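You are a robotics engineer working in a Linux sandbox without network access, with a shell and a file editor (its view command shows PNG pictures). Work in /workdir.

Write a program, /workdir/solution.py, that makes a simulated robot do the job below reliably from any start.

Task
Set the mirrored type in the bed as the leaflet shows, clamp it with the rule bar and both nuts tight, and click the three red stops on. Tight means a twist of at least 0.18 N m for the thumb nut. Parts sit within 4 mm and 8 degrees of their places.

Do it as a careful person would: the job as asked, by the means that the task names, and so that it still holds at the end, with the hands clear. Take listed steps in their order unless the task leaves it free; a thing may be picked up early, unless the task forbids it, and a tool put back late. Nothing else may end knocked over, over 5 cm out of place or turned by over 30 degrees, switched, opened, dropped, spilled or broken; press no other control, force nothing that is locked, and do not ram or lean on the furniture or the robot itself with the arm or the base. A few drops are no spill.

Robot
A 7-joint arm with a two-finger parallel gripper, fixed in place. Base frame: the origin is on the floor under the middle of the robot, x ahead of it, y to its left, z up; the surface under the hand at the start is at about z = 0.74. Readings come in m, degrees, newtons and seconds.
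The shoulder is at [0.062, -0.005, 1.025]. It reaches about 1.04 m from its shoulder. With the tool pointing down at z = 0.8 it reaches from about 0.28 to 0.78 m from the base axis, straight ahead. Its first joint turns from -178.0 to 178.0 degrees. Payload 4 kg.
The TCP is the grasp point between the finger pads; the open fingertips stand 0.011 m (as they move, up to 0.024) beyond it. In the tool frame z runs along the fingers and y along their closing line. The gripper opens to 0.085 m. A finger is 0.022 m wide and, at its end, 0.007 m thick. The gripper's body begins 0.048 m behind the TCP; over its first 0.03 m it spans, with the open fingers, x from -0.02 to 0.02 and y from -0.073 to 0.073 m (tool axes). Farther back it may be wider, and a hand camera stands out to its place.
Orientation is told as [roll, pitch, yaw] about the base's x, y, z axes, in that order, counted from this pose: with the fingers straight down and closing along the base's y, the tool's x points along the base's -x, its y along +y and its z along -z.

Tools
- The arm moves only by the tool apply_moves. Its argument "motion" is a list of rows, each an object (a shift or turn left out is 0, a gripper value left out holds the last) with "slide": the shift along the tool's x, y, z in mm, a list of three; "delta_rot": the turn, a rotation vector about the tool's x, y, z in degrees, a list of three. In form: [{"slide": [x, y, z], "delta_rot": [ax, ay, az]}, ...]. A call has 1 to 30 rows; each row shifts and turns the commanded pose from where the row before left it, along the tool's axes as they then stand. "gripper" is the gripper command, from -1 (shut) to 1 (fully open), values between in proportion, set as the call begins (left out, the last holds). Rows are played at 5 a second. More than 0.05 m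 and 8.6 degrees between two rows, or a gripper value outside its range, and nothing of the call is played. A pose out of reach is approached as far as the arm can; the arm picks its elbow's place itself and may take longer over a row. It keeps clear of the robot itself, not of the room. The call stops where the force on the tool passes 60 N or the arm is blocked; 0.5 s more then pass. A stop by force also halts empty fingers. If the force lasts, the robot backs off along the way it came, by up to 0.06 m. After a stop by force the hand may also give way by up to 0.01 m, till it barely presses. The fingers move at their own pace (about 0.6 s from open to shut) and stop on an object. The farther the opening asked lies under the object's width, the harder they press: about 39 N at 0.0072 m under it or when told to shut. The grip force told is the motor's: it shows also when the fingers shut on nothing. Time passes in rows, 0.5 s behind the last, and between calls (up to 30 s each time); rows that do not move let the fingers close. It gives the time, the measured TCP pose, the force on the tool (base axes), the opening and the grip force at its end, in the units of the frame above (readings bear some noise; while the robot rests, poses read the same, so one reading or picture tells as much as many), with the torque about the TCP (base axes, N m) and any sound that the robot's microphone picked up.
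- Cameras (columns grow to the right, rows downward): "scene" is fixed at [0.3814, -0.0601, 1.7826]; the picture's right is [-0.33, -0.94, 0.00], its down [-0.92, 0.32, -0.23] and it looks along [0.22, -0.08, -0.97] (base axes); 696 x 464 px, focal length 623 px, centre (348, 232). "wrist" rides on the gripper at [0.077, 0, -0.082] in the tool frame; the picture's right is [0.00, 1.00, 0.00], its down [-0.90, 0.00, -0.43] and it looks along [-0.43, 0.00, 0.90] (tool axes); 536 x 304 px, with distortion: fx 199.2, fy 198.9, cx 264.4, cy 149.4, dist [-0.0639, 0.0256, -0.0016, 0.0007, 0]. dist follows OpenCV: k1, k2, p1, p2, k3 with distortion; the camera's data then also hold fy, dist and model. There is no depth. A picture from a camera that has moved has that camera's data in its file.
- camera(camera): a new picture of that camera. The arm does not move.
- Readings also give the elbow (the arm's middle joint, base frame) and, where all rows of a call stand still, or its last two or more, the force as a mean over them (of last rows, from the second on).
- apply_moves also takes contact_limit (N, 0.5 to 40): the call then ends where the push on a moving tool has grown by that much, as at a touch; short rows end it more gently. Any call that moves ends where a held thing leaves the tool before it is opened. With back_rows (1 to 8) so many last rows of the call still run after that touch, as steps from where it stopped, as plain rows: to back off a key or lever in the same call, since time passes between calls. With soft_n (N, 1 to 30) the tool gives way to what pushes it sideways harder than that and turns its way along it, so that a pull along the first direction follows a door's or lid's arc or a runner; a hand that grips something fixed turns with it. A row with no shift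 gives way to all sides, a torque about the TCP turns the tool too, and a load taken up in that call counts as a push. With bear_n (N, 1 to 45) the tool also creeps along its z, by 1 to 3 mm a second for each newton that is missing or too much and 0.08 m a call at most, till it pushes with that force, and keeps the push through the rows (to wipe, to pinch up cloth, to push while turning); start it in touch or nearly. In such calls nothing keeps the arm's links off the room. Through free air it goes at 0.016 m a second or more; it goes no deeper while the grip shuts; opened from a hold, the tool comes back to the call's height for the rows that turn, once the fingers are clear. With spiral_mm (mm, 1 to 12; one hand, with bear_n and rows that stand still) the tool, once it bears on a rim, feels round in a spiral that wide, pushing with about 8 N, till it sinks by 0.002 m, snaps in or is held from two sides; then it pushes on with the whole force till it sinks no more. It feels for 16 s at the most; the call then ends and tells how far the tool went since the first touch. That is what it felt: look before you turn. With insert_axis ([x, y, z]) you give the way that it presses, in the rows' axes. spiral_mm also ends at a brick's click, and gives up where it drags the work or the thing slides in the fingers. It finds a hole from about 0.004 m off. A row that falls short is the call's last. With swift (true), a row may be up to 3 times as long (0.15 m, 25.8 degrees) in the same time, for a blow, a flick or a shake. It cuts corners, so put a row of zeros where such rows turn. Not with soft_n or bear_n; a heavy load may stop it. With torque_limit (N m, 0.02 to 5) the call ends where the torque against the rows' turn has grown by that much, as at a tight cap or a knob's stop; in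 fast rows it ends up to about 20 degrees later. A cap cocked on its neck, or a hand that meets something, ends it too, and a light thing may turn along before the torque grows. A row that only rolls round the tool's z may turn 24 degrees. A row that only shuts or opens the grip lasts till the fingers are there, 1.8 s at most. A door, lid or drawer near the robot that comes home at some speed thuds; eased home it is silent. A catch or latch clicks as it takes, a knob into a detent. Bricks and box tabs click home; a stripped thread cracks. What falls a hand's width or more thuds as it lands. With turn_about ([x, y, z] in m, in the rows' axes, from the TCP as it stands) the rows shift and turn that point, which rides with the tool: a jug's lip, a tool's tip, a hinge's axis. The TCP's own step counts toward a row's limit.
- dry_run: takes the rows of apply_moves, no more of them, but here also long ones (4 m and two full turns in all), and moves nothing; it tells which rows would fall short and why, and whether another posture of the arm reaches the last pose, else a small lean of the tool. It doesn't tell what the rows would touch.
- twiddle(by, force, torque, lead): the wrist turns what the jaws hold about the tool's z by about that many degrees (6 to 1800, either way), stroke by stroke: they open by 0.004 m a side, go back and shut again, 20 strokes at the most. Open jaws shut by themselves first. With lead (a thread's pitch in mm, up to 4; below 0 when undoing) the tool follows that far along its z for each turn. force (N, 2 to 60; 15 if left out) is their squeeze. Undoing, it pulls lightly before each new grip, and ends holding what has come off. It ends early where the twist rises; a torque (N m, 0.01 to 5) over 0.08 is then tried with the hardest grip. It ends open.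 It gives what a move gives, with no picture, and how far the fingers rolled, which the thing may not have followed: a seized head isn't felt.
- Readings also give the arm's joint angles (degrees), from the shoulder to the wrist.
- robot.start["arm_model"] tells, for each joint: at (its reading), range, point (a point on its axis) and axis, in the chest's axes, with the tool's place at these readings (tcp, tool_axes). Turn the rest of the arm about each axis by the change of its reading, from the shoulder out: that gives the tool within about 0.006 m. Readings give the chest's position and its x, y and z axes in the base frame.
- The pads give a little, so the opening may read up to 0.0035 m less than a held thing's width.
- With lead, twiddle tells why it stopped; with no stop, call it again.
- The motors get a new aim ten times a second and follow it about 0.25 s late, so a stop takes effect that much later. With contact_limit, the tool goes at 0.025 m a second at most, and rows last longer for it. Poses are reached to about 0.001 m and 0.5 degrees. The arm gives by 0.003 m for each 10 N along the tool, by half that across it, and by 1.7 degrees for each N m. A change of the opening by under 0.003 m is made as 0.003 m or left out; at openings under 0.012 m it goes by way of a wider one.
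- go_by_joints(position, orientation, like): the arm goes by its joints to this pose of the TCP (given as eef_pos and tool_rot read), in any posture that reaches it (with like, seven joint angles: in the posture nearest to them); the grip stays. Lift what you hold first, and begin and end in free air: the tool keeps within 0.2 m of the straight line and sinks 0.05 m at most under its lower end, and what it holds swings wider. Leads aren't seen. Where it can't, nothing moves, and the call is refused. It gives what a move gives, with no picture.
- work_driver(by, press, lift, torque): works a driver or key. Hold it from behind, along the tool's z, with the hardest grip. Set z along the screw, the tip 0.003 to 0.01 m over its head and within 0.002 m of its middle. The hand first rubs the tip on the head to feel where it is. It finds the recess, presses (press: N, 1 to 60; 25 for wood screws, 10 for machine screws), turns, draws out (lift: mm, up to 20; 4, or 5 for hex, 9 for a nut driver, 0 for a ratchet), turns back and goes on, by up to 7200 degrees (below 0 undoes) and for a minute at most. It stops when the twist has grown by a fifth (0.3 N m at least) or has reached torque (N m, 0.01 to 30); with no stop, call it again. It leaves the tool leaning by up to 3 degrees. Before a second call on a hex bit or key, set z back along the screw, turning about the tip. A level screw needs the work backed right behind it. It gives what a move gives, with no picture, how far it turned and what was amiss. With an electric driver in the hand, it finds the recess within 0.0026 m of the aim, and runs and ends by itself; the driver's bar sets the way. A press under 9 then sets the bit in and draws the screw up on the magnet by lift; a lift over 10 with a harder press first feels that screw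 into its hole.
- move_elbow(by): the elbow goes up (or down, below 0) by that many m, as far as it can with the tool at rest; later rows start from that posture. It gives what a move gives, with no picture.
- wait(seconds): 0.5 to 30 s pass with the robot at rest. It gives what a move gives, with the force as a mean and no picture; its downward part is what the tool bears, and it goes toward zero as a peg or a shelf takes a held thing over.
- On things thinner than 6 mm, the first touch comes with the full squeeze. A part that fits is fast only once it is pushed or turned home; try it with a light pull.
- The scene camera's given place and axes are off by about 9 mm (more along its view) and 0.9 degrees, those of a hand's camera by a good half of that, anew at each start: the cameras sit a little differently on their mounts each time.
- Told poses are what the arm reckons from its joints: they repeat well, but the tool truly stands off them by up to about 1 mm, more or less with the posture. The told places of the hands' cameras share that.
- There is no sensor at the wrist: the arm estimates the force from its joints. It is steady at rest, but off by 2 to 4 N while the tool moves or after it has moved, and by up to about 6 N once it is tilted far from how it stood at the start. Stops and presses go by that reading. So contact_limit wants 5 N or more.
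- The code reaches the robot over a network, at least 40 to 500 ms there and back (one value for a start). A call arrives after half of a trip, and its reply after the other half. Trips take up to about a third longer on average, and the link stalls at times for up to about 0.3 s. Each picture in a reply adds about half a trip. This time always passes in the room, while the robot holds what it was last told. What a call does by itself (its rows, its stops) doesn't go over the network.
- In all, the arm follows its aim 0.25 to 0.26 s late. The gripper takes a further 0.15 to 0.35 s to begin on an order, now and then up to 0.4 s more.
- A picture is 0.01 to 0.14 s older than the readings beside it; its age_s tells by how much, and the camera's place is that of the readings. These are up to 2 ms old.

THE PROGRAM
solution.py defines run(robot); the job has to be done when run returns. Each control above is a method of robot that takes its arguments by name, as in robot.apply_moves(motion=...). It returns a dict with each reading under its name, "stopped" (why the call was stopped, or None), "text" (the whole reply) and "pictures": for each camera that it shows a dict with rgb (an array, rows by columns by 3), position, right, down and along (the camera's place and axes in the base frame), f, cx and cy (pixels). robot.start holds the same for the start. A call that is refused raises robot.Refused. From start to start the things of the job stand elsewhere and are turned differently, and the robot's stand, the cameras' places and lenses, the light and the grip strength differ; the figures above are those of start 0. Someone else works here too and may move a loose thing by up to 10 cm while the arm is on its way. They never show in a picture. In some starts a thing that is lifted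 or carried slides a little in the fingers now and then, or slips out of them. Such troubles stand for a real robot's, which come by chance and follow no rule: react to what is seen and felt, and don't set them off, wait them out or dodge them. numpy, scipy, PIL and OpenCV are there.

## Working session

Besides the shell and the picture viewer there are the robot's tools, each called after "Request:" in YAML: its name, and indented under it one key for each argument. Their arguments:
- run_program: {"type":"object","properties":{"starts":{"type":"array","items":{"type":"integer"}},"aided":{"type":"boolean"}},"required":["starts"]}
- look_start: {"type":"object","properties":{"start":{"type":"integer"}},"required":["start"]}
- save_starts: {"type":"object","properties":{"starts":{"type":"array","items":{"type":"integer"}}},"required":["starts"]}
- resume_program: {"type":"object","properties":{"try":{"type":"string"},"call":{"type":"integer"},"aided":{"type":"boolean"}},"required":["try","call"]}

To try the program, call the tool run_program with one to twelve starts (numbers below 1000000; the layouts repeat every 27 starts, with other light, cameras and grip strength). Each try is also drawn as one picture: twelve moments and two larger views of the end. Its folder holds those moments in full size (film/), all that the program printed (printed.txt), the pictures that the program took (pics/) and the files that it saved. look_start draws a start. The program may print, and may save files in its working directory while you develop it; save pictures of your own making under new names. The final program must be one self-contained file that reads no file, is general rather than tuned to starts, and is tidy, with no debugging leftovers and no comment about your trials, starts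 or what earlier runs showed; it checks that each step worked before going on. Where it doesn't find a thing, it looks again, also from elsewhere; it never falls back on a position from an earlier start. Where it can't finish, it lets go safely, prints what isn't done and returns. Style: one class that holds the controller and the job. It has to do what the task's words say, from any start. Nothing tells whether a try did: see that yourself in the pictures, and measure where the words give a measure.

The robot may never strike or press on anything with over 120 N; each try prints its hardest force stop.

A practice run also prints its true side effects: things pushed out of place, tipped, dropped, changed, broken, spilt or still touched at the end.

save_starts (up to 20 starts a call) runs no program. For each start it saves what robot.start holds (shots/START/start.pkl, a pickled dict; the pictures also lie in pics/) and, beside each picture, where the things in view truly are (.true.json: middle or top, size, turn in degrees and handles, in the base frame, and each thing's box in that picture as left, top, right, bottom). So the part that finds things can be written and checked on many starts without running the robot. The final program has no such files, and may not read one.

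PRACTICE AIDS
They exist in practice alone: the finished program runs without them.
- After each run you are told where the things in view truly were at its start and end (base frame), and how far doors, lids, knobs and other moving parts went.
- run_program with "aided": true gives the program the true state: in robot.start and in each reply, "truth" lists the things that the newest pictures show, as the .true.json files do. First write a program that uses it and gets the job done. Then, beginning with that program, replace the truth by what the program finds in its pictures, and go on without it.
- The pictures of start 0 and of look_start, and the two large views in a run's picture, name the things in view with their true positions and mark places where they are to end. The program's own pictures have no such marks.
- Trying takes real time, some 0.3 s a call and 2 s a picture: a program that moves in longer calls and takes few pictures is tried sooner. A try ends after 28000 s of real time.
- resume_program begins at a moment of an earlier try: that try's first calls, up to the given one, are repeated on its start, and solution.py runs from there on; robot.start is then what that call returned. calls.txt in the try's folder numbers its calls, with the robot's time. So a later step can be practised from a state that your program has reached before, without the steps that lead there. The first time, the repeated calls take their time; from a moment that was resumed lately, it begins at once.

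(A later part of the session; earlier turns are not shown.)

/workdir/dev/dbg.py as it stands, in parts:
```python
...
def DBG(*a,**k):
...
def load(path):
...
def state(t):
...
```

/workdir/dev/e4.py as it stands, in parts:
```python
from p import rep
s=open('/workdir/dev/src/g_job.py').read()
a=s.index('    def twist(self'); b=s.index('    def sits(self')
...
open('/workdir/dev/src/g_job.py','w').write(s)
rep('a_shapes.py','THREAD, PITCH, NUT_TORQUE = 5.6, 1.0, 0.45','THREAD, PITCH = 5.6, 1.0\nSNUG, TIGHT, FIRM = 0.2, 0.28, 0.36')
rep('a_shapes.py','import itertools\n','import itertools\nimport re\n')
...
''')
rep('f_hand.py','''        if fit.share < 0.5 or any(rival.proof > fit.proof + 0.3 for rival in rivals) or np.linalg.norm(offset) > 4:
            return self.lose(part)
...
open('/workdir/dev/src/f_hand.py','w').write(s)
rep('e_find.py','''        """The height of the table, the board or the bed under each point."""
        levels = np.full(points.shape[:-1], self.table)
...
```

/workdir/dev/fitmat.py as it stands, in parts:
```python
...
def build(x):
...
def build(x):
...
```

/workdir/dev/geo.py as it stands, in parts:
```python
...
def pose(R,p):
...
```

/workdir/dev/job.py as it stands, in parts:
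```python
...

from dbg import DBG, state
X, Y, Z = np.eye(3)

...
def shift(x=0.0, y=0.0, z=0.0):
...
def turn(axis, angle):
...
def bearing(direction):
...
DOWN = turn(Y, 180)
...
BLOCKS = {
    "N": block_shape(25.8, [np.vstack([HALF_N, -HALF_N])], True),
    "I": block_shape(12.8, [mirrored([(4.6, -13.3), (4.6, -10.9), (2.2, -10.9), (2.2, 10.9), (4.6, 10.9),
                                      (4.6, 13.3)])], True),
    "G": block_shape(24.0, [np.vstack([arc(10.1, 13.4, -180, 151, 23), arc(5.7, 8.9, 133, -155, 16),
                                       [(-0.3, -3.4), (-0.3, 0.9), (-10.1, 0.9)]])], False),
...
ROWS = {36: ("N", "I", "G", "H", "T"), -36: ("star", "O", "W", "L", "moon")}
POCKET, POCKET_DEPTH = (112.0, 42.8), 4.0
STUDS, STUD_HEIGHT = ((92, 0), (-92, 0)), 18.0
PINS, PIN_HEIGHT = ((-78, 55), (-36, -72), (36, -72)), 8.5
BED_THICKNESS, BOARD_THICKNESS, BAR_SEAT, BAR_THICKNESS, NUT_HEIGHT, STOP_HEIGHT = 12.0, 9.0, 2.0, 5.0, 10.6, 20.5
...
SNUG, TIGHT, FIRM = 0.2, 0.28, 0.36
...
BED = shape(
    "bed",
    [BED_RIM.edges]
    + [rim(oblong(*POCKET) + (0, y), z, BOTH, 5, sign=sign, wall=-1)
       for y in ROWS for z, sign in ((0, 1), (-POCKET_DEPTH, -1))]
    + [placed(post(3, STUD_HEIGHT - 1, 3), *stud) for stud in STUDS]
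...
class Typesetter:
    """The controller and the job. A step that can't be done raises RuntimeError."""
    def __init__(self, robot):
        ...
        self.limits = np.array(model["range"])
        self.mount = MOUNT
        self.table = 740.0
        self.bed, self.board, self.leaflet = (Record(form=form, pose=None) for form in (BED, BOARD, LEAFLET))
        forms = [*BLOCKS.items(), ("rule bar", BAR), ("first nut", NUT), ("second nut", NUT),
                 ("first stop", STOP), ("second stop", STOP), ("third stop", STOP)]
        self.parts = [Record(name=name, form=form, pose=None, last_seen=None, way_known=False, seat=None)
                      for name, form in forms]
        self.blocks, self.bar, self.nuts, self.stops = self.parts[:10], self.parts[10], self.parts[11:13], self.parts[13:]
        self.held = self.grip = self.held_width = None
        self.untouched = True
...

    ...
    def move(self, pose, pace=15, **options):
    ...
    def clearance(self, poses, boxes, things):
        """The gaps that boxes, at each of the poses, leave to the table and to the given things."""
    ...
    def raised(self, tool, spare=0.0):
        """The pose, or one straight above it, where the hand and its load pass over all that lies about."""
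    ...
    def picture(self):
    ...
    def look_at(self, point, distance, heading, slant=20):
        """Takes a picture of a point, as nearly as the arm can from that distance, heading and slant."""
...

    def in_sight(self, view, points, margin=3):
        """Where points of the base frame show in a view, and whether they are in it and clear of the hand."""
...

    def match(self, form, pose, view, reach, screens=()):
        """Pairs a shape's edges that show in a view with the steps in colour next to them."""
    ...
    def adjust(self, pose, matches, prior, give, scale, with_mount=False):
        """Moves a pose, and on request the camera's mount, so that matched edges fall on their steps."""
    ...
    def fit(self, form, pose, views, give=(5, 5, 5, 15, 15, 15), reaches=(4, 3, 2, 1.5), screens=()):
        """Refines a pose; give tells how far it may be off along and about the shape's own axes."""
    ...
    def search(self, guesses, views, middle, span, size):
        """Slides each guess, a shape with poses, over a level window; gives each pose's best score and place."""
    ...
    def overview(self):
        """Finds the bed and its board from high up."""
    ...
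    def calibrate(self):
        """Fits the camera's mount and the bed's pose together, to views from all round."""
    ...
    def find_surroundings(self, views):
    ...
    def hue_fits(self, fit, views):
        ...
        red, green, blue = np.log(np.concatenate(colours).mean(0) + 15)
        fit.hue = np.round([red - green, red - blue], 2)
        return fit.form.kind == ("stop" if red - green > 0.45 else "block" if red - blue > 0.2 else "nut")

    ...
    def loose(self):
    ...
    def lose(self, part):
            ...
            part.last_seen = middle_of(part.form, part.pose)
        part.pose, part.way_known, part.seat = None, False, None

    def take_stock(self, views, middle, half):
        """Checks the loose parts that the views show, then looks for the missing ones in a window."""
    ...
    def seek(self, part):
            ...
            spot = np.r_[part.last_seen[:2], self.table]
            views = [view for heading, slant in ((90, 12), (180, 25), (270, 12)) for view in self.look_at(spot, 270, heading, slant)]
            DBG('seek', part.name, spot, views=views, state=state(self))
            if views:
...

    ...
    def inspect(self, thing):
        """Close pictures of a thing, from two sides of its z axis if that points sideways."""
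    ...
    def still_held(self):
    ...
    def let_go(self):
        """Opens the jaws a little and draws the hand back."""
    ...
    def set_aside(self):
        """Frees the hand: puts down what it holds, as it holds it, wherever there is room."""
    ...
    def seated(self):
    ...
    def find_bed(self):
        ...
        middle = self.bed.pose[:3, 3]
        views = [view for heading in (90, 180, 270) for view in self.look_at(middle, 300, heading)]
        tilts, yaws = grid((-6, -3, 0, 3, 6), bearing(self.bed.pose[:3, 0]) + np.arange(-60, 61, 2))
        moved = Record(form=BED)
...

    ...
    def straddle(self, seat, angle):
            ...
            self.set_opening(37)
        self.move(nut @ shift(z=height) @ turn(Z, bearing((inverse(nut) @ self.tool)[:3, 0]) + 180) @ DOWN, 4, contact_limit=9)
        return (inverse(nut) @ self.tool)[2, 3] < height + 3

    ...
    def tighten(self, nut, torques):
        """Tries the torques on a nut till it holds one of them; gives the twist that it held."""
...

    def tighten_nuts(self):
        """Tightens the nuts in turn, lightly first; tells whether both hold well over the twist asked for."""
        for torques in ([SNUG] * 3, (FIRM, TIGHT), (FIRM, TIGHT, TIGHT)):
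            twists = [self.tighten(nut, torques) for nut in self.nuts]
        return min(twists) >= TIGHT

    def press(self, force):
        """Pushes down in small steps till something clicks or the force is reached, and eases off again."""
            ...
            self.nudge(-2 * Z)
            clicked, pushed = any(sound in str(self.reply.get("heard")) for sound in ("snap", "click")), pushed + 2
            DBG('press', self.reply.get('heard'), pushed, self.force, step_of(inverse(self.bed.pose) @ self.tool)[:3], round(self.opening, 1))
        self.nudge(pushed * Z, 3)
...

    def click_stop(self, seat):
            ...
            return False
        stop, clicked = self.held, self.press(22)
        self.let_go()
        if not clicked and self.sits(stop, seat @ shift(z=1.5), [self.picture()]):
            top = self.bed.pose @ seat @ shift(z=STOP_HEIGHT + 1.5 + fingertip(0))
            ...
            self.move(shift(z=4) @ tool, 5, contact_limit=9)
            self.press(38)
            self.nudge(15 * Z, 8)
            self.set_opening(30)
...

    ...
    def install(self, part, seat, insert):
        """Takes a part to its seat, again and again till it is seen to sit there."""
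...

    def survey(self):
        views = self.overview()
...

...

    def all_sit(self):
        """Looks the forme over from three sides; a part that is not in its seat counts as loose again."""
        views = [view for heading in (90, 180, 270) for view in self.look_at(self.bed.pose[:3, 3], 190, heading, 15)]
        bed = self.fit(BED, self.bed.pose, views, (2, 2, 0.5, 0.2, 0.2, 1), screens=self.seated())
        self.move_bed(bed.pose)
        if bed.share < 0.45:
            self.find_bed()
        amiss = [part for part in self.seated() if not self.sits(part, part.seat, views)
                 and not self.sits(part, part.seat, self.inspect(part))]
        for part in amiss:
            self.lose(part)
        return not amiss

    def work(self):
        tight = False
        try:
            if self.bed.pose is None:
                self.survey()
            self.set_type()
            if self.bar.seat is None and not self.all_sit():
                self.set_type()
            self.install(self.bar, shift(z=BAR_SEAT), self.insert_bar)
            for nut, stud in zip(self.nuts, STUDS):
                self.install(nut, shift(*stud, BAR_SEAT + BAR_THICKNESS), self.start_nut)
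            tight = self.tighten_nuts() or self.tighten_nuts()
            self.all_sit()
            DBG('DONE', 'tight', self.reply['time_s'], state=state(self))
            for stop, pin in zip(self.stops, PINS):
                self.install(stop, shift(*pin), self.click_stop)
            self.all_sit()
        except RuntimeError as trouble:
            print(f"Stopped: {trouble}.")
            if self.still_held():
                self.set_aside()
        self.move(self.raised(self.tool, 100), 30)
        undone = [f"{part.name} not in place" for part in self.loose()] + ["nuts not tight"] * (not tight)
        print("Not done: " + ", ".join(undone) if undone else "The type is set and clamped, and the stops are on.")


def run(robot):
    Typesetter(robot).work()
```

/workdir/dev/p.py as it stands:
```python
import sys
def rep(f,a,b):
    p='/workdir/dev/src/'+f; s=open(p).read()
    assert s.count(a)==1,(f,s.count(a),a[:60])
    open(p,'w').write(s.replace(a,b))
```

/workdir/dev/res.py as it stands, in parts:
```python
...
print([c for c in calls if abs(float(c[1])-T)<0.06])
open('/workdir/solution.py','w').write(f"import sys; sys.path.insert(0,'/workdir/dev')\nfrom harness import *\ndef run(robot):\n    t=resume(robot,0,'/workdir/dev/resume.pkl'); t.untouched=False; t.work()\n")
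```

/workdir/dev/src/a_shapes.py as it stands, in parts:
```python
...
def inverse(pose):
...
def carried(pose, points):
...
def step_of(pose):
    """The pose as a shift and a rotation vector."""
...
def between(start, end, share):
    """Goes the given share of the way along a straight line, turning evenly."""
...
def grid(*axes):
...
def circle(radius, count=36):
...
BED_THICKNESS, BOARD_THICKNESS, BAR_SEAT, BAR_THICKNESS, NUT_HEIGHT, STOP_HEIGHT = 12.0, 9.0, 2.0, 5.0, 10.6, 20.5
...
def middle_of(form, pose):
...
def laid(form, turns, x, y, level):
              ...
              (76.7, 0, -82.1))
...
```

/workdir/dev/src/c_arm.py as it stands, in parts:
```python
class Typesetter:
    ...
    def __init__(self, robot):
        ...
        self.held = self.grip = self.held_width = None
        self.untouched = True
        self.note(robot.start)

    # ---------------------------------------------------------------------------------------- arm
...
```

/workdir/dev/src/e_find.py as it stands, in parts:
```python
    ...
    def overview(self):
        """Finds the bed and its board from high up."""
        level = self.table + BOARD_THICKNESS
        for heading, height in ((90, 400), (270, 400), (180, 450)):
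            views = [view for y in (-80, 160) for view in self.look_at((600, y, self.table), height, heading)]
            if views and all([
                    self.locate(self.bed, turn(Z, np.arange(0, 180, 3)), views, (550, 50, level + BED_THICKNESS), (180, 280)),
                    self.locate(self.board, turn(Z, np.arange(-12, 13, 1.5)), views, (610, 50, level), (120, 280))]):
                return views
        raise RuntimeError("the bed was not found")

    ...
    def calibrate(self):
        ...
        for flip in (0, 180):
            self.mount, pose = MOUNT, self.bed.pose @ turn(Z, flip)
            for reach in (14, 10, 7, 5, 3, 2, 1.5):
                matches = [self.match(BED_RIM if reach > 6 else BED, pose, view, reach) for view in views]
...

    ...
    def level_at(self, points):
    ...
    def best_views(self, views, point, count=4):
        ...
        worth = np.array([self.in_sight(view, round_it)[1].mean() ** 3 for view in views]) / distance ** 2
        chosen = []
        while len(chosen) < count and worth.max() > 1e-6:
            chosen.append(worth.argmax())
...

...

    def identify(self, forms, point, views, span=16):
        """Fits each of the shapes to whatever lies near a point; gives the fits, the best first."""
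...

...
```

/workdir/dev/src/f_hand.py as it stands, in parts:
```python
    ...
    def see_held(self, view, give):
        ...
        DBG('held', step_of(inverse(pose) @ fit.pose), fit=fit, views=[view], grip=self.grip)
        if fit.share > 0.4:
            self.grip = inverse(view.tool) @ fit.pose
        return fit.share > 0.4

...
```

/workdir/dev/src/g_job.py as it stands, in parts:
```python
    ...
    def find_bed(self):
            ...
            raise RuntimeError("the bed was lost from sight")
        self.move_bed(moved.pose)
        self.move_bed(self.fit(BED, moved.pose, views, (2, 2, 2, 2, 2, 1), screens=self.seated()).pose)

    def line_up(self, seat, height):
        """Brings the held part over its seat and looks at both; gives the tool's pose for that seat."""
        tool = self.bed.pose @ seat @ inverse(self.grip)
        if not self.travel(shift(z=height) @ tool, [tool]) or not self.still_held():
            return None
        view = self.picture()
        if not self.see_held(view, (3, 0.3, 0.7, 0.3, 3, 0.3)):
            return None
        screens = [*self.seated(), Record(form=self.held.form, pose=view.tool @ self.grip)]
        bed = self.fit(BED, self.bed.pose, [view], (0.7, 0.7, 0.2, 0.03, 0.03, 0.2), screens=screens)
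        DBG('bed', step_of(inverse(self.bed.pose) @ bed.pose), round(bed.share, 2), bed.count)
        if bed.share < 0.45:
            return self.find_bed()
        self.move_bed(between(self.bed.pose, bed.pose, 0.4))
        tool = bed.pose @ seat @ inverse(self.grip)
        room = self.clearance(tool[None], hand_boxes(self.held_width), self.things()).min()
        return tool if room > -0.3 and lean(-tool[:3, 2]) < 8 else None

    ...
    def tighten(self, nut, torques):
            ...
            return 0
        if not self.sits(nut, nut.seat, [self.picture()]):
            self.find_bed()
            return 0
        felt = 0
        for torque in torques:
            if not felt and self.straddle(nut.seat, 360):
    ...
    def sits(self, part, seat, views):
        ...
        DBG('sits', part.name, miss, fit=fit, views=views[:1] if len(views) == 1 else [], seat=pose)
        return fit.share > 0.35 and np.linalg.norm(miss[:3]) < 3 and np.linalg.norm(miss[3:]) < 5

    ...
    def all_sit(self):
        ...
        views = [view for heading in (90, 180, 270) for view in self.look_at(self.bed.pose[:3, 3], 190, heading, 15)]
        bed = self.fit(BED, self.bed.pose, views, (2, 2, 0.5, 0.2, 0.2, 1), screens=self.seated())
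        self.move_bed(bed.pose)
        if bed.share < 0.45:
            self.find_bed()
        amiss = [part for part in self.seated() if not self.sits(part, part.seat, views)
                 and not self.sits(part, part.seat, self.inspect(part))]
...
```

```bash
cd /workdir/dev; cat > t1.py <<'E'
from viz import *
import glob
for run in sorted(glob.glob('../runs/018_*'))[:12]:
    L=load(run); t=None; on=False; out=[]
    for a,k in L:
        if 'state' in k and a[0]=='DONE':
            st=k['state']; on=a[1]=='second nut'
        if on and a[0]=='sits' and k.get('views'):
            t=offline(st); v=k['views'][0]
            nut=[p for p in t.parts if p.name==a[1]][0]
            b0=t.bed.pose
            bed=t.fit(BED,b0,[v],(2,2,0.2,0.03,0.03,1),screens=t.seated())
            d0=(inverse(b0@nut.seat)@k['pose'])[:2,3]; 
            m0=(inverse(b0)@k['pose'])[:2,3]-nut.seat[:2,3]; m1=(inverse(bed.pose)@k['pose'])[:2,3]-nut.seat[:2,3]
            out.append('%s bed%s s%.2f n%d old%s new%s'%(a[1][:3],step_of(inverse(b0)@bed.pose)[[0,1,5]].round(1),bed.share,bed.count,m0.round(1),m1.round(1)))
    print(run[8:]); print('\n'.join('   '+o for o in out[1::3]))
E
python t1.py
```

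```text
018_start100
   sec bed[-0.4 -0.1  0. ] s0.58 n126 old[ 0.3 -1. ] new[ 0.7 -0.9]
   fir bed[ 0.4  0.  -0.1] s0.64 n125 old[0.2 0.5] new[-0.1  0.6]
   sec bed[-0.3  0.1 -0.4] s0.60 n126 old[-0.   0.7] new[ 0.3 -0. ]
   fir bed[-0.1  0.  -0.5] s0.67 n122 old[-0.  -0.2] new[0.  0.6]
018_start102
   sec bed[-0.1  0.1 -0.1] s0.64 n105 old[0.  0.1] new[ 0.1 -0.2]
   fir bed[ 0.6 -0.8 -0.3] s0.64 n124 old[ 0.6 -0.7] new[0.  0.5]
   sec bed[-0.2  0.2 -0.5] s0.64 n105 old[-0.   0.9] new[ 0.2 -0. ]
   fir bed[ 0.6 -0.7 -0.6] s0.62 n126 old[ 0.6 -1.2] new[-0.   0.5]
018_start82
   sec bed[ 0.2 -0.2  0. ] s0.67 n126 old[ 0.4 -0.5] new[ 0.2 -0.2]
   fir bed[ 0.3  0.  -0.1] s0.71 n135 old[0.2 0.2] new[-0.1  0.3]
   sec bed[ 0.   0.  -0.2] s0.69 n126 old[0.1 0.3] new[ 0.1 -0.1]
   fir bed[ 0.4  0.  -0.2] s0.70 n140 old[ 0.5 -0. ] new[0.1 0.3]
018_start83
   sec bed[-0.4  0.3 -0.1] s0.68 n113 old[-0.  -0.1] new[ 0.4 -0.5]
   fir bed[ 0.1  0.2 -0.2] s0.61 n119 old[-0.1  0.5] new[-0.2  0.5]
   sec bed[-0.6 -0.1 -0.2] s0.71 n113 old[-0.2  0.6] new[0.3 0.3]
   fir bed[ 0.2  0.2 -0.3] s0.62 n117 old[-0.1  0.4] new[-0.3  0.6]
018_start84
   sec bed[ 0.3 -0.2  0. ] s0.54 n104 old[ 0.1 -0.4] new[-0.1 -0.1]
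   fir bed[0.8 0.1 0. ] s0.76 n48 old[1.2 0. ] new[ 0.4 -0.1]
   sec bed[-0.1 -0.1 -0.1] s0.56 n104 old[ 0.1 -0. ] new[ 0.2 -0.2]
   fir bed[ 0.3  0.  -0.3] s0.78 n56 old[ 0.7 -0.4] new[0.4 0. ]
018_start85
   sec bed[-0.4  0.  -0.1] s0.83 n145 old[-0.4  0.1] new[ 0.  -0.2]
   fir bed[-0.2  0.  -0.3] s0.77 n152 old[-0.2 -0.6] new[-0.  -0.2]
   sec bed[-0.2 -0.  -0.5] s0.80 n146 old[-0.2  0.3] new[-0.1 -0.5]
   fir bed[ 0.1  0.1 -0.7] s0.77 n148 old[-0.  -1.3] new[-0.1 -0.2]
018_start87
   sec bed[-0.5 -0.6 -0.2] s0.71 n126 old[-0.4 -0.3] new[ 0.2 -0.1]
   fir bed[-0.2  0.1 -0.5] s0.60 n117 old[-0.4 -0.3] new[-0.2  0.4]
   sec bed[-0.6 -0.9 -1.3] s0.75 n128 old[-0.4  1.1] new[ 0.1 -0. ]
   fir bed[-0.4  0.1 -1.8] s0.61 n120 old[-0.7 -2.2] new[-0.3  0.6]
018_start90
   sec bed[-0.2 -0.7 -0.3] s0.80 n100 old[ 0.1 -0. ] new[0.3 0.3]
   fir bed[-0.1 -0.5 -0.7] s0.74 n107 old[-0.5 -1.6] new[-0.3 -0. ]
   sec bed[-0.2 -1.6 -1.1] s0.72 n113 old[-0.2  0.2] new[-0.   0.1]
   fir bed[-0.3 -1.4 -1.5] s0.76 n117 old[-0.7 -3.8] new[-0.4 -0. ]Traceback (most recent call last):
  File "/workdir/dev/t1.py", line 13, in <module>
    d0=(inverse(b0@nut.seat)@k['pose'])[:2,3];
                ~~^~~~~~~~~
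ValueError: matmul: Input operand 1 does not have enough dimensions (has 0, gufunc core with signature (n?,k),(k,m?)->(n?,m?) requires 1)
```

```bash
cd /workdir/dev; cat > e1.py <<'E'
from p import rep
rep('g_job.py','''        self.move_bed(moved.pose)
        self.move_bed(self.fit(BED, moved.pose, views, (2, 2, 2, 2, 2, 1), screens=self.seated()).pose)
''','''        self.move_bed(moved.pose)
        self.move_bed(self.fit(BED, moved.pose, views, (2, 2, 2, 2, 2, 1), screens=self.seated()).pose)
        if np.linalg.norm(self.bed.pose[:3, 3] - middle) < 2:
            self.bed_share *= 0.7

    def sight_bed(self, views, give, screens=()):
        """The bed's pose by the views, as it creeps under the work; None, and a new search, if it isn't there."""
        bed = self.fit(BED, self.bed.pose, views, give, screens=[*self.seated(), *screens])
        DBG('bed', step_of(inverse(self.bed.pose) @ bed.pose), round(bed.share, 2), bed.count)
        return bed.pose if bed.share > self.bed_share else self.find_bed()
''')
rep('g_job.py','''        screens = [*self.seated(), Record(form=self.held.form, pose=view.tool @ self.grip)]
        bed = self.fit(BED, self.bed.pose, [view], (0.7, 0.7, 0.2, 0.03, 0.03, 0.2), screens=screens)
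        DBG('bed', step_of(inverse(self.bed.pose) @ bed.pose), round(bed.share, 2), bed.count)
        if bed.share < 0.45:
            return self.find_bed()
        self.move_bed(between(self.bed.pose, bed.pose, 0.4))
        tool = bed.pose @ seat @ inverse(self.grip)
''','''        load = Record(form=self.held.form, pose=view.tool @ self.grip)
        bed = self.sight_bed([view], (0.7, 0.7, 0.2, 0.03, 0.03, 0.2), [load])
        if bed is None:
            return None
        self.move_bed(between(self.bed.pose, bed, 0.4))
        tool = bed @ seat @ inverse(self.grip)
''')
rep('g_job.py','''        if not self.sits(nut, nut.seat, [self.picture()]):
            self.find_bed()
            return 0
        felt = 0
''','''        bed = self.sight_bed([self.picture()], (2, 2, 0.2, 0.03, 0.03, 1))
        if bed is None:
            return 0
        self.move_bed(bed)
        felt = 0
''')
rep('g_job.py','''        bed = self.fit(BED, self.bed.pose, views, (2, 2, 0.5, 0.2, 0.2, 1), screens=self.seated())
        self.move_bed(bed.pose)
        if bed.share < 0.45:
            self.find_bed()
''','''        bed = self.sight_bed(views, (2, 2, 0.5, 0.2, 0.2, 1))
        if bed is not None:
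            self.move_bed(bed)
''')
rep('g_job.py','''        return fit.share > 0.35 and np.linalg.norm(miss[:3]) < 3 and np.linalg.norm(miss[3:]) < 5''',
'''        return fit.share > 0.3 and np.linalg.norm(miss[:3]) < 3.5 and np.linalg.norm(miss[3:]) < 6.5''')
rep('f_hand.py','''        if fit.share > 0.4:
            self.grip = inverse(view.tool) @ fit.pose
        return fit.share > 0.4''','''        if fit.share > 0.32:
            self.grip = inverse(view.tool) @ fit.pose
        return fit.share > 0.32''')
rep('c_arm.py','''        self.untouched = True
''','''        self.untouched = True
        self.bed_share = 0.45
''')
E
python e1.py; grep -h '^sits' ../runs/018_*/dbg.txt | sed 's/np.float[0-9]*//g; s/array//' | python -c "
import sys,re,numpy as np
rows=[]
for l in sys.stdin:
    m=re.match(r'sits (.*?) \[(.*?)\]',l); v=np.array(m[2].split(),float); rows.append((m[1],v,l.strip()))
for key,f in (('z',lambda v:abs(v[2])),('tilt',lambda v:np.hypot(v[3],v[4])),('xy',lambda v:np.hypot(v[0],v[1]))):
    print(key)
    for r in sorted([r for r in rows if 'nut' not in r[0] and 'stop' not in r[0]],key=lambda r:-f(r[1]))[:6]: print('  ',r[2][:140])
"
```

```text
z
   sits G [-0.23 -0.26  0.92 -0.57  0.74 -0.09] G [542.3 -12.6 769. ] y1 t1 p8.8 s0.70 m0.80 n350
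   sits L [ 0.93  0.3   0.92 -1.6  -2.57 -0.1 ] L [508.6 -84.6 769.1] y1 t3 p7.9 s0.71 m0.83 n276
   sits L [ 0.37 -0.42  0.89  0.6   0.03 -0.01] L [533.2 199.3 768.7] y-172 t1 p6.2 s0.77 m0.72 n123
   sits L [ 0.03  0.28  0.86 -0.57  0.41 -0.35] L [602.2  15.6 770. ] y99 t1 p5.9 s0.75 m0.78 n123
   sits W [ 0.58  0.03  0.86  0.68 -0.09  0.13] W [533.6 -84.6 768.9] y1 t1 p5.7 s0.67 m0.59 n168
   sits N [-0.36  0.62  0.82 -0.32  0.7   0.45] N [577.2 -10.6 767.2] y2 t1 p6.0 s0.68 m0.71 n170
tilt
   sits moon [-1.67  0.33 -0.25  1.39  4.94 -0.82] moon [517.5 172.4 767.3] y-91 t5 p6.8 s0.65 m0.84 n263
   sits moon [-0.92 -0.1  -0.04  0.9   3.42 -0.64] moon [517.2 171.9 767.6] y-91 t3 p8.3 s0.71 m0.83 n308
   sits I [ 1.08  0.09 -0.15  1.12 -2.85  0.56] I [483.1 -10.  767.1] y-114 t3 p7.5 s0.66 m0.76 n308
   sits L [ 0.93  0.3   0.92 -1.6  -2.57 -0.1 ] L [508.6 -84.6 769.1] y1 t3 p7.9 s0.71 m0.83 n276
   sits I [-0.99  0.32 -0.06 -0.61  2.96  0.53] I [588.6  49.2 767.8] y90 t3 p5.9 s0.56 m0.73 n326
   sits star [-1.06 -0.09  0.15  0.84  2.89 -0.16] star [567.   77.3 768.1] y-90 t3 p4.4 s0.65 m0.73 n99
xy
   sits moon [-1.67  0.33 -0.25  1.39  4.94 -0.82] moon [517.5 172.4 767.3] y-91 t5 p6.8 s0.65 m0.84 n263
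   sits moon [-1.19  0.33 -0.09  0.84  1.2  -0.36] moon [567.7 172.6 767.9] y-90 t1 p6.8 s0.63 m0.82 n295
   sits W [ 1.22 -0.05  0.48  0.66  0.12 -0.45] W [429.   45.1 767.7] y-115 t1 p6.2 s0.70 m0.71 n167
   sits T [-1.17 -0.27 -0.35 -0.03  2.81 -0.07] T [589.  116.9 767.4] y-90 t3 p8.3 s0.66 m0.83 n395
   sits rule bar [-0.26  1.1  -0.59  0.66  0.05  0.  ] bar [553.4 124.3 770.2] y-90 t1 p6.7 s0.74 m0.75 n165
   sits I [ 1.08  0.09 -0.15  1.12 -2.85  0.56] I [483.1 -10.  767.1] y-114 t3 p7.5 s0.66 m0.76 n308
```

```bash
cd /workdir/dev; cat > e2.py <<'E'
from p import rep
rep('g_job.py','''        return fit.share > 0.3 and np.linalg.norm(miss[:3]) < 3.5 and np.linalg.norm(miss[3:]) < 6.5''',
'''        return fit.share > 0.3 and np.hypot(*miss[:2]) < 3 and abs(miss[2]) < 2.5 and np.linalg.norm(miss[3:]) < 6.5''')
rep('g_job.py','''        self.move(nut @ shift(z=height) @ turn(Z, bearing((inverse(nut) @ self.tool)[:3, 0]) + 180) @ DOWN, 4, contact_limit=9)
''','''        heading = bearing((inverse(nut) @ self.tool)[:3, 0]) + 180
        self.move(nut @ shift(z=height) @ turn(Z, heading) @ DOWN, 4, contact_limit=9)
''')
rep('g_job.py','''    def tighten_nuts(self):
        """Tightens the nuts in turn, lightly first; tells whether both hold well over the twist asked for."""
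        for torques in ([SNUG] * 3, (FIRM, TIGHT), (FIRM, TIGHT, TIGHT)):
            twists = [self.tighten(nut, torques) for nut in self.nuts]
        return min(twists) >= TIGHT

''','')
rep('g_job.py','''            clicked, pushed = any(sound in str(self.reply.get("heard")) for sound in ("snap", "click")), pushed + 2
''','''            pushed += 2
            clicked = any(sound in str(self.reply.get("heard")) for sound in ("snap", "click"))
''')
rep('g_job.py','''        stop, clicked = self.held, self.press(22)
        self.let_go()
        if not clicked and self.sits(''','''        stop = self.held
        stop.fast = self.press(22)
        self.let_go()
        if not stop.fast and self.sits(''')
rep('g_job.py','''            self.press(38)
''','''            stop.fast = self.press(38)
''')
s=open('src/g_job.py').read()
i=s.index('    def survey(self):')
s=s[:i]+'''    def all_sit(self):
        """Looks the forme over from three sides; a part that is not in its seat counts as loose again."""
        views = self.look_round(self.bed.pose[:3, 3], 190, 15)
        bed = self.sight_bed(views, (2, 2, 0.5, 0.2, 0.2, 1))
        if bed is not None:
            self.move_bed(bed)
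        amiss = [part for part in self.seated()
                 if not self.sits(part, part.seat, views) and not self.sits(part, part.seat, self.inspect(part))]
        for part in amiss:
            self.lose(part)
        return not amiss

    def survey(self):
        views = self.overview()
        self.calibrate()
        sweep = self.sweep()
        self.find_surroundings(views + sweep)
        DBG('sweep', views=sweep, state=state(self))
        self.take_stock(sweep, self.board.pose[:3, 3] + (45, 0, 0), (300, 520))
        DBG('survey', self.reply['time_s'], state=state(self))

    def set_type(self):
        for y, names in ROWS.items():
            edge = POCKET[0] / 2
            for name in names:
                block, = [block for block in self.blocks if block.form is BLOCKS[name]]
                self.install(block, shift(edge - block.form.width / 2, y, -POCKET_DEPTH), self.insert_block)
                edge -= block.form.width + 0.1

    def clamp(self):
        """Lays the bar on and tightens the nuts in turn, lightly first, till both hold well over the twist asked."""
        self.install(self.bar, shift(z=BAR_SEAT), self.insert_bar)
        for nut, stud in zip(self.nuts, STUDS):
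            self.install(nut, shift(*stud, BAR_SEAT + BAR_THICKNESS), self.start_nut)
        for _ in range(2):
            for torques in ([SNUG] * 3, (FIRM, TIGHT), (FIRM, TIGHT, TIGHT)):
                for nut in self.nuts:
                    nut.fast = self.tighten(nut, torques) >= TIGHT
            if all(nut.fast for nut in self.nuts):
                break
        DBG('DONE', 'tight', self.reply['time_s'], state=state(self))

    def click_stops(self):
        for stop, pin in zip(self.stops, PINS):
            self.install(stop, shift(*pin), self.click_stop)

    def work(self):
        try:
            self.survey()
            for step in (self.set_type, self.clamp, self.click_stops):
                step()
                if not self.all_sit():
                    step()
        except (RuntimeError, self.robot.Refused) as trouble:
            print(f"Stopped: {trouble}.")
            if self.still_held():
                self.set_aside()
        self.move(self.raised(self.tool, 100), 30)
        undone = [f"{part.name} not in place" for part in self.loose()]
        undone += [f"{part.name} not fast" for part in self.nuts + self.stops if not part.fast]
        print("Not done: " + ", ".join(undone) if undone else "The type is set and clamped, and the stops are on.")


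def run(robot):
    Typesetter(robot).work()
'''
open('src/g_job.py','w').write(s)
rep('g_job.py','''        views = [view for heading in (90, 180, 270) for view in self.look_at(middle, 300, heading)]
''','''        views = self.look_round(middle, 300, 20)
''')
rep('d_see.py','''    def in_sight(self''','''    def look_round(self, point, distance, slant):
        return [view for heading in (90, 180, 270) for view in self.look_at(point, distance, heading, slant)]

    def in_sight(self''')
rep('e_find.py','''            views = [view for heading, slant in ((90, 12), (180, 25), (270, 12)) for view in self.look_at(spot, 270, heading, slant)]
''','''            views = self.look_round(spot, 270, 15)
''')
rep('e_find.py','''        part.pose, part.way_known, part.seat = None, False, None
''','''        part.pose = part.seat = None
        part.way_known = part.fast = False
''')
rep('c_arm.py','''last_seen=None, way_known=False, seat=None)
''','''last_seen=None, way_known=False, seat=None, fast=False)
''')
rep('c_arm.py','''        self.blocks, self.bar, self.nuts, self.stops = self.parts[:10], self.parts[10], self.parts[11:13], self.parts[13:]
''','''        self.blocks, (self.bar,), self.nuts, self.stops = (
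            [part for part in self.parts if part.form.kind == kind] for kind in ("block", "bar", "nut", "stop"))
''')
E
python e2.py
cat > build.py <<'E'
import glob,ast,sys
s=''.join(open(f).read() for f in sorted(glob.glob('/workdir/dev/src/*.py'))).rstrip()+'\n'
open('/workdir/dev/job.py','w').write(s.replace('X, Y, Z = np.eye(3)','from dbg import DBG, state\nX, Y, Z = np.eye(3)',1))
drop=set()
for n in ast.walk(ast.parse(s)):
    if isinstance(n,ast.Expr) and isinstance(n.value,ast.Call) and getattr(n.value.func,'id','')=='DBG':
        drop|=set(range(n.lineno-1,n.end_lineno))
lines=[l for i,l in enumerate(s.split('\n')) if i not in drop and 'fit.hue =' not in l]
f='\n'.join(lines); ast.parse(f); assert 'DBG' not in f
open('/workdir/dev/final.py','w').write(f)
for i,l in enumerate(lines):
    if len(l)>120: print('long',i+1,len(l),l.strip()[:150])
if 'final' in sys.argv: open('/workdir/solution.py','w').write(f)
if 'dev' in sys.argv: open('/workdir/solution.py','w').write("import sys; sys.path.insert(0,'/workdir/dev')\nfrom job import *\n")
E
sed -i 's/t.untouched=False; t.work()/t.untouched=False; t.survey=lambda:None; t.work()/' res.py
python build.py; python -m pyflakes final.py 2>&1 | head
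```

```text
long 320 123 spots = carried(inverse(tools), np.transpose(grid(np.linspace(-1, 1, 9), [0], np.linspace(-1, 1, 9))) * faces.half)
long 729 126 self.locate(self.bed, turn(Z, np.arange(0, 180, 3)), views, (550, 50, level + BED_THICKNESS), (180, 280)),
long 752 123 pose = self.adjust(pose, matches, self.bed.pose @ turn(Z, flip), (10, 10, 5, 0.3, 0.3, 5), reach / 3, True)
long 794 124 a, b, c, seen = (cv2.GaussianBlur(np.float32(m), (0, 0), 4.7) for m in (a * sharp, b * sharp, c * sharp, known))
long 813 135 worth = worth * np.clip(np.linalg.norm(rays / distance[:, None] - rays[chosen[-1]] / distance[chosen[-1]], axis=1), 0, 0.7)
long 824 121 poses = [laid(form, turns, *point[:2], level) for level in self.table + np.unique(np.round(levels - self.table))]
long 838 121 results = self.search([(form, self.ways_to_lie(form, middle)) for form in forms], views, middle, (span, span), 2)
long 856 134 strips = [np.float32((abs(across * np.cos(a) + along * np.sin(a)) < 105) & (abs(along * np.cos(a) - across * np.sin(a)) < 17))
long 858 126 scores = np.array([cv2.filter2D(yellow, -1, strip / strip.sum(), borderType=cv2.BORDER_CONSTANT) for strip in strips])
long 865 121 views = [view for end in (-70, 70) for view in self.best_views(views, point + end * turn(Z, 4 * step)[:3, 0], 3)]
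long 872 123 spots = middle_of(fit.form, fit.pose) + 0.6 * (carried(fit.pose, fit.form.corners) - middle_of(fit.form, fit.pose))
long 1056 122 levels = self.level_at(spots[:, None] + np.c_[np.vstack([circle(reach, 16), circle(reach / 2, 8)]), np.zeros(24)])
long 1104 121 fit, *rivals = [self.fit(form, pose, [view], (1.5, 1.5, 1.5, 3, 3, 3), screens=others) for form, pose in guesses]
long 1235 123 for other in sorted(others, key=lambda other: self.clearance(part.pose[None], part.form.boxes, [other]).min())[:1]:
python3.13: No module named pyflakes
```

```bash
cd /workdir/dev; cat > e3.py <<'E'
from p import rep
rep('a_shapes.py','''        spots = carried(inverse(tools), np.transpose(grid(np.linspace(-1, 1, 9), [0], np.linspace(-1, 1, 9))) * faces.half)
''','''        spots = np.transpose(grid(np.linspace(-1, 1, 9), [0], np.linspace(-1, 1, 9))) * faces.half
        spots = carried(inverse(tools), spots)
''')
rep('e_find.py','''            if views and all([
                    self.locate(self.bed, turn(Z, np.arange(0, 180, 3)), views, (550, 50, level + BED_THICKNESS), (180, 280)),
                    self.locate(self.board, turn(Z, np.arange(-12, 13, 1.5)), views, (610, 50, level), (120, 280))]):
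                return views
''','''            if (views and self.locate(self.board, turn(Z, np.arange(-12, 13, 1.5)), views, (610, 50, level), (120, 280))
                    and self.locate(self.bed, turn(Z, np.arange(0, 180, 3)), views, (550, 50, top), (180, 280))):
                return views
''')
rep('e_find.py','''        level = self.table + BOARD_THICKNESS
        for heading, height''','''        level = self.table + BOARD_THICKNESS
        top = level + BED_THICKNESS
        for heading, height''')
rep('e_find.py','''            self.mount, pose = MOUNT, self.bed.pose @ turn(Z, flip)
''','''            self.mount = MOUNT
            pose = prior = self.bed.pose @ turn(Z, flip)
''')
rep('e_find.py','''self.adjust(pose, matches, self.bed.pose @ turn(Z, flip), (10''','''self.adjust(pose, matches, prior, (10''')
rep('e_find.py','''            a, b, c, seen = (cv2.GaussianBlur(np.float32(m), (0, 0), 4.7) for m in (a * sharp, b * sharp, c * sharp, known))
''','''            a, b, c, seen = (cv2.GaussianBlur(np.float32(layer), (0, 0), 4.7)
                             for layer in (a * sharp, b * sharp, c * sharp, known))
''')
rep('e_find.py','''        chosen = []
''','''        sides, chosen = rays / distance[:, None], []
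''')
rep('e_find.py','''np.linalg.norm(rays / distance[:, None] - rays[chosen[-1]] / distance[chosen[-1]], axis=1)''','''np.linalg.norm(sides - sides[chosen[-1]], axis=1)''')
rep('e_find.py','''        poses = [laid(form, turns, *point[:2], level) for level in self.table + np.unique(np.round(levels - self.table))]
''','''        poses = [laid(form, turns, *point[:2], self.table + rise) for rise in np.unique(np.round(levels - self.table))]
''')
rep('e_find.py','''        results = self.search([(form, self.ways_to_lie(form, middle)) for form in forms], views, middle, (span, span), 2)
''','''        results = self.search([(form, self.ways_to_lie(form, middle)) for form in forms], views, middle, (16, 16), 2)
''')
rep('e_find.py','''def identify(self, forms, point, views, span=16):''','''def identify(self, forms, point, views):''')
rep('e_find.py','''        strips = [np.float32((abs(across * np.cos(a) + along * np.sin(a)) < 105) & (abs(along * np.cos(a) - across * np.sin(a)) < 17))
                  for a in np.radians(np.arange(0, 180, 4))]
        scores = np.array([cv2.filter2D(yellow, -1, strip / strip.sum(), borderType=cv2.BORDER_CONSTANT) for strip in strips])
''','''        strips = [np.float32((abs(across * np.cos(a) + along * np.sin(a)) < 105)
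                             & (abs(along * np.cos(a) - across * np.sin(a)) < 17))
                  for a in np.radians(np.arange(0, 180, 4))]
        scores = np.array([cv2.filter2D(yellow, -1, strip / strip.sum(), borderType=cv2.BORDER_CONSTANT)
                           for strip in strips])
''')
rep('e_find.py','''        views = [view for end in (-70, 70) for view in self.best_views(views, point + end * turn(Z, 4 * step)[:3, 0], 3)]
''','''        ends = [point + way * turn(Z, 4 * step)[:3, 0] for way in (-70, 70)]
        views = [view for end in ends for view in self.best_views(views, end, 3)]
''')
rep('e_find.py','''        spots = middle_of(fit.form, fit.pose) + 0.6 * (carried(fit.pose, fit.form.corners) - middle_of(fit.form, fit.pose))
''','''        spots = carried(fit.pose, 0.4 * fit.form.middle + 0.6 * fit.form.corners)
''')
rep('f_hand.py','''        levels = self.level_at(spots[:, None] + np.c_[np.vstack([circle(reach, 16), circle(reach / 2, 8)]), np.zeros(24)])
''','''        rings = np.c_[np.vstack([circle(reach, 16), circle(reach / 2, 8)]), np.zeros(24)]
        levels = self.level_at(spots[:, None] + rings)
''')
rep('f_hand.py','''        fit, *rivals = [self.fit(form, pose, [view], (1.5, 1.5, 1.5, 3, 3, 3), screens=others) for form, pose in guesses]
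''','''        fit, *rivals = [self.fit(*guess, [view], (1.5, 1.5, 1.5, 3, 3, 3), screens=others) for guess in guesses]
''')
rep('f_hand.py','''        for other in sorted(others, key=lambda other: self.clearance(part.pose[None], part.form.boxes, [other]).min())[:1]:
            plan''','''        if others:
            other = min(others, key=lambda other: self.clearance(part.pose[None], part.form.boxes, [other]).min())
            plan''')
E
python e3.py; python build.py dev; cat /workdir/solution.py; python simplan.py 2>&1 | tail -3; cat simplan.py | head -30
```

```text
import sys; sys.path.insert(0,'/workdir/dev')
from job import *
import sys,time
from viz import *
from cmp import survey_state
def seats(t):
    out=[]
    for y,names in ROWS.items():
        edge=POCKET[0]/2
        for name in names:
            b,=[b for b in t.blocks if b.form is BLOCKS[name]]
            out.append((b,shift(edge-b.form.width/2,y,-POCKET_DEPTH))); edge-=b.form.width+.1
    out.append((t.bar,shift(z=BAR_SEAT)))
    out+=[(n,shift(*s,BAR_SEAT+BAR_THICKNESS)) for n,s in zip(t.nuts,STUDS)]
    out+=[(n,shift(*s)) for n,s in zip(t.stops,PINS)]
    return out
def sim(run,verbose=False):
    t=offline(survey_state(run)); t.opening=60
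    print(run)
    for p,seat in seats(t):
        if p.pose is None: print('  ',p.name,'MISSING'); continue
        t0=time.time(); log=[]; m=middle_of(p.form,p.pose); l=lean(p.pose[:3,2])
        for it in range(4):
            pl=t.plan(p,t.holds(p,True),t.bed.pose@seat@p.form.spins)
            if pl: log.append('direct c%.1f lean%.0f o%.0f'%(pl.cost,lean(-pl.tool[:3,2]),pl.opening-pl.width)); break
            pl=t.plan_regrasp(p)
            if not pl: log.append('NO PLAN'); break
            log.append('regrasp c%.1f w%.0f lean%.0f->%.0f seatlean%.0f'%(pl.cost,pl.width,lean(-pl.tool[:3,2]),lean(-(pl.seat@inverse(pl.grip))[:3,2]),lean(pl.seat[:3,2]))); p.pose=pl.seat
        if verbose or len(log)>1 or 'NO' in log[0] or pl.cost>4: print('   %-11s r%.0f t%.0f'%(p.name,np.hypot(*m[:2]),l),' | '.join(log),'%.1fs'%(time.time()-t0))
        p.seat=seat; p.pose=t.bed.pose@seat
if __name__=='__main__':
    for run in sys.argv[1:]: sim(run)
```

```bash
cd /workdir
du -sh runs; df -h /workdir | tail -1
```

```text
1.5G	runs
/dev/vda        252G  3.0G   79G   4% /
```

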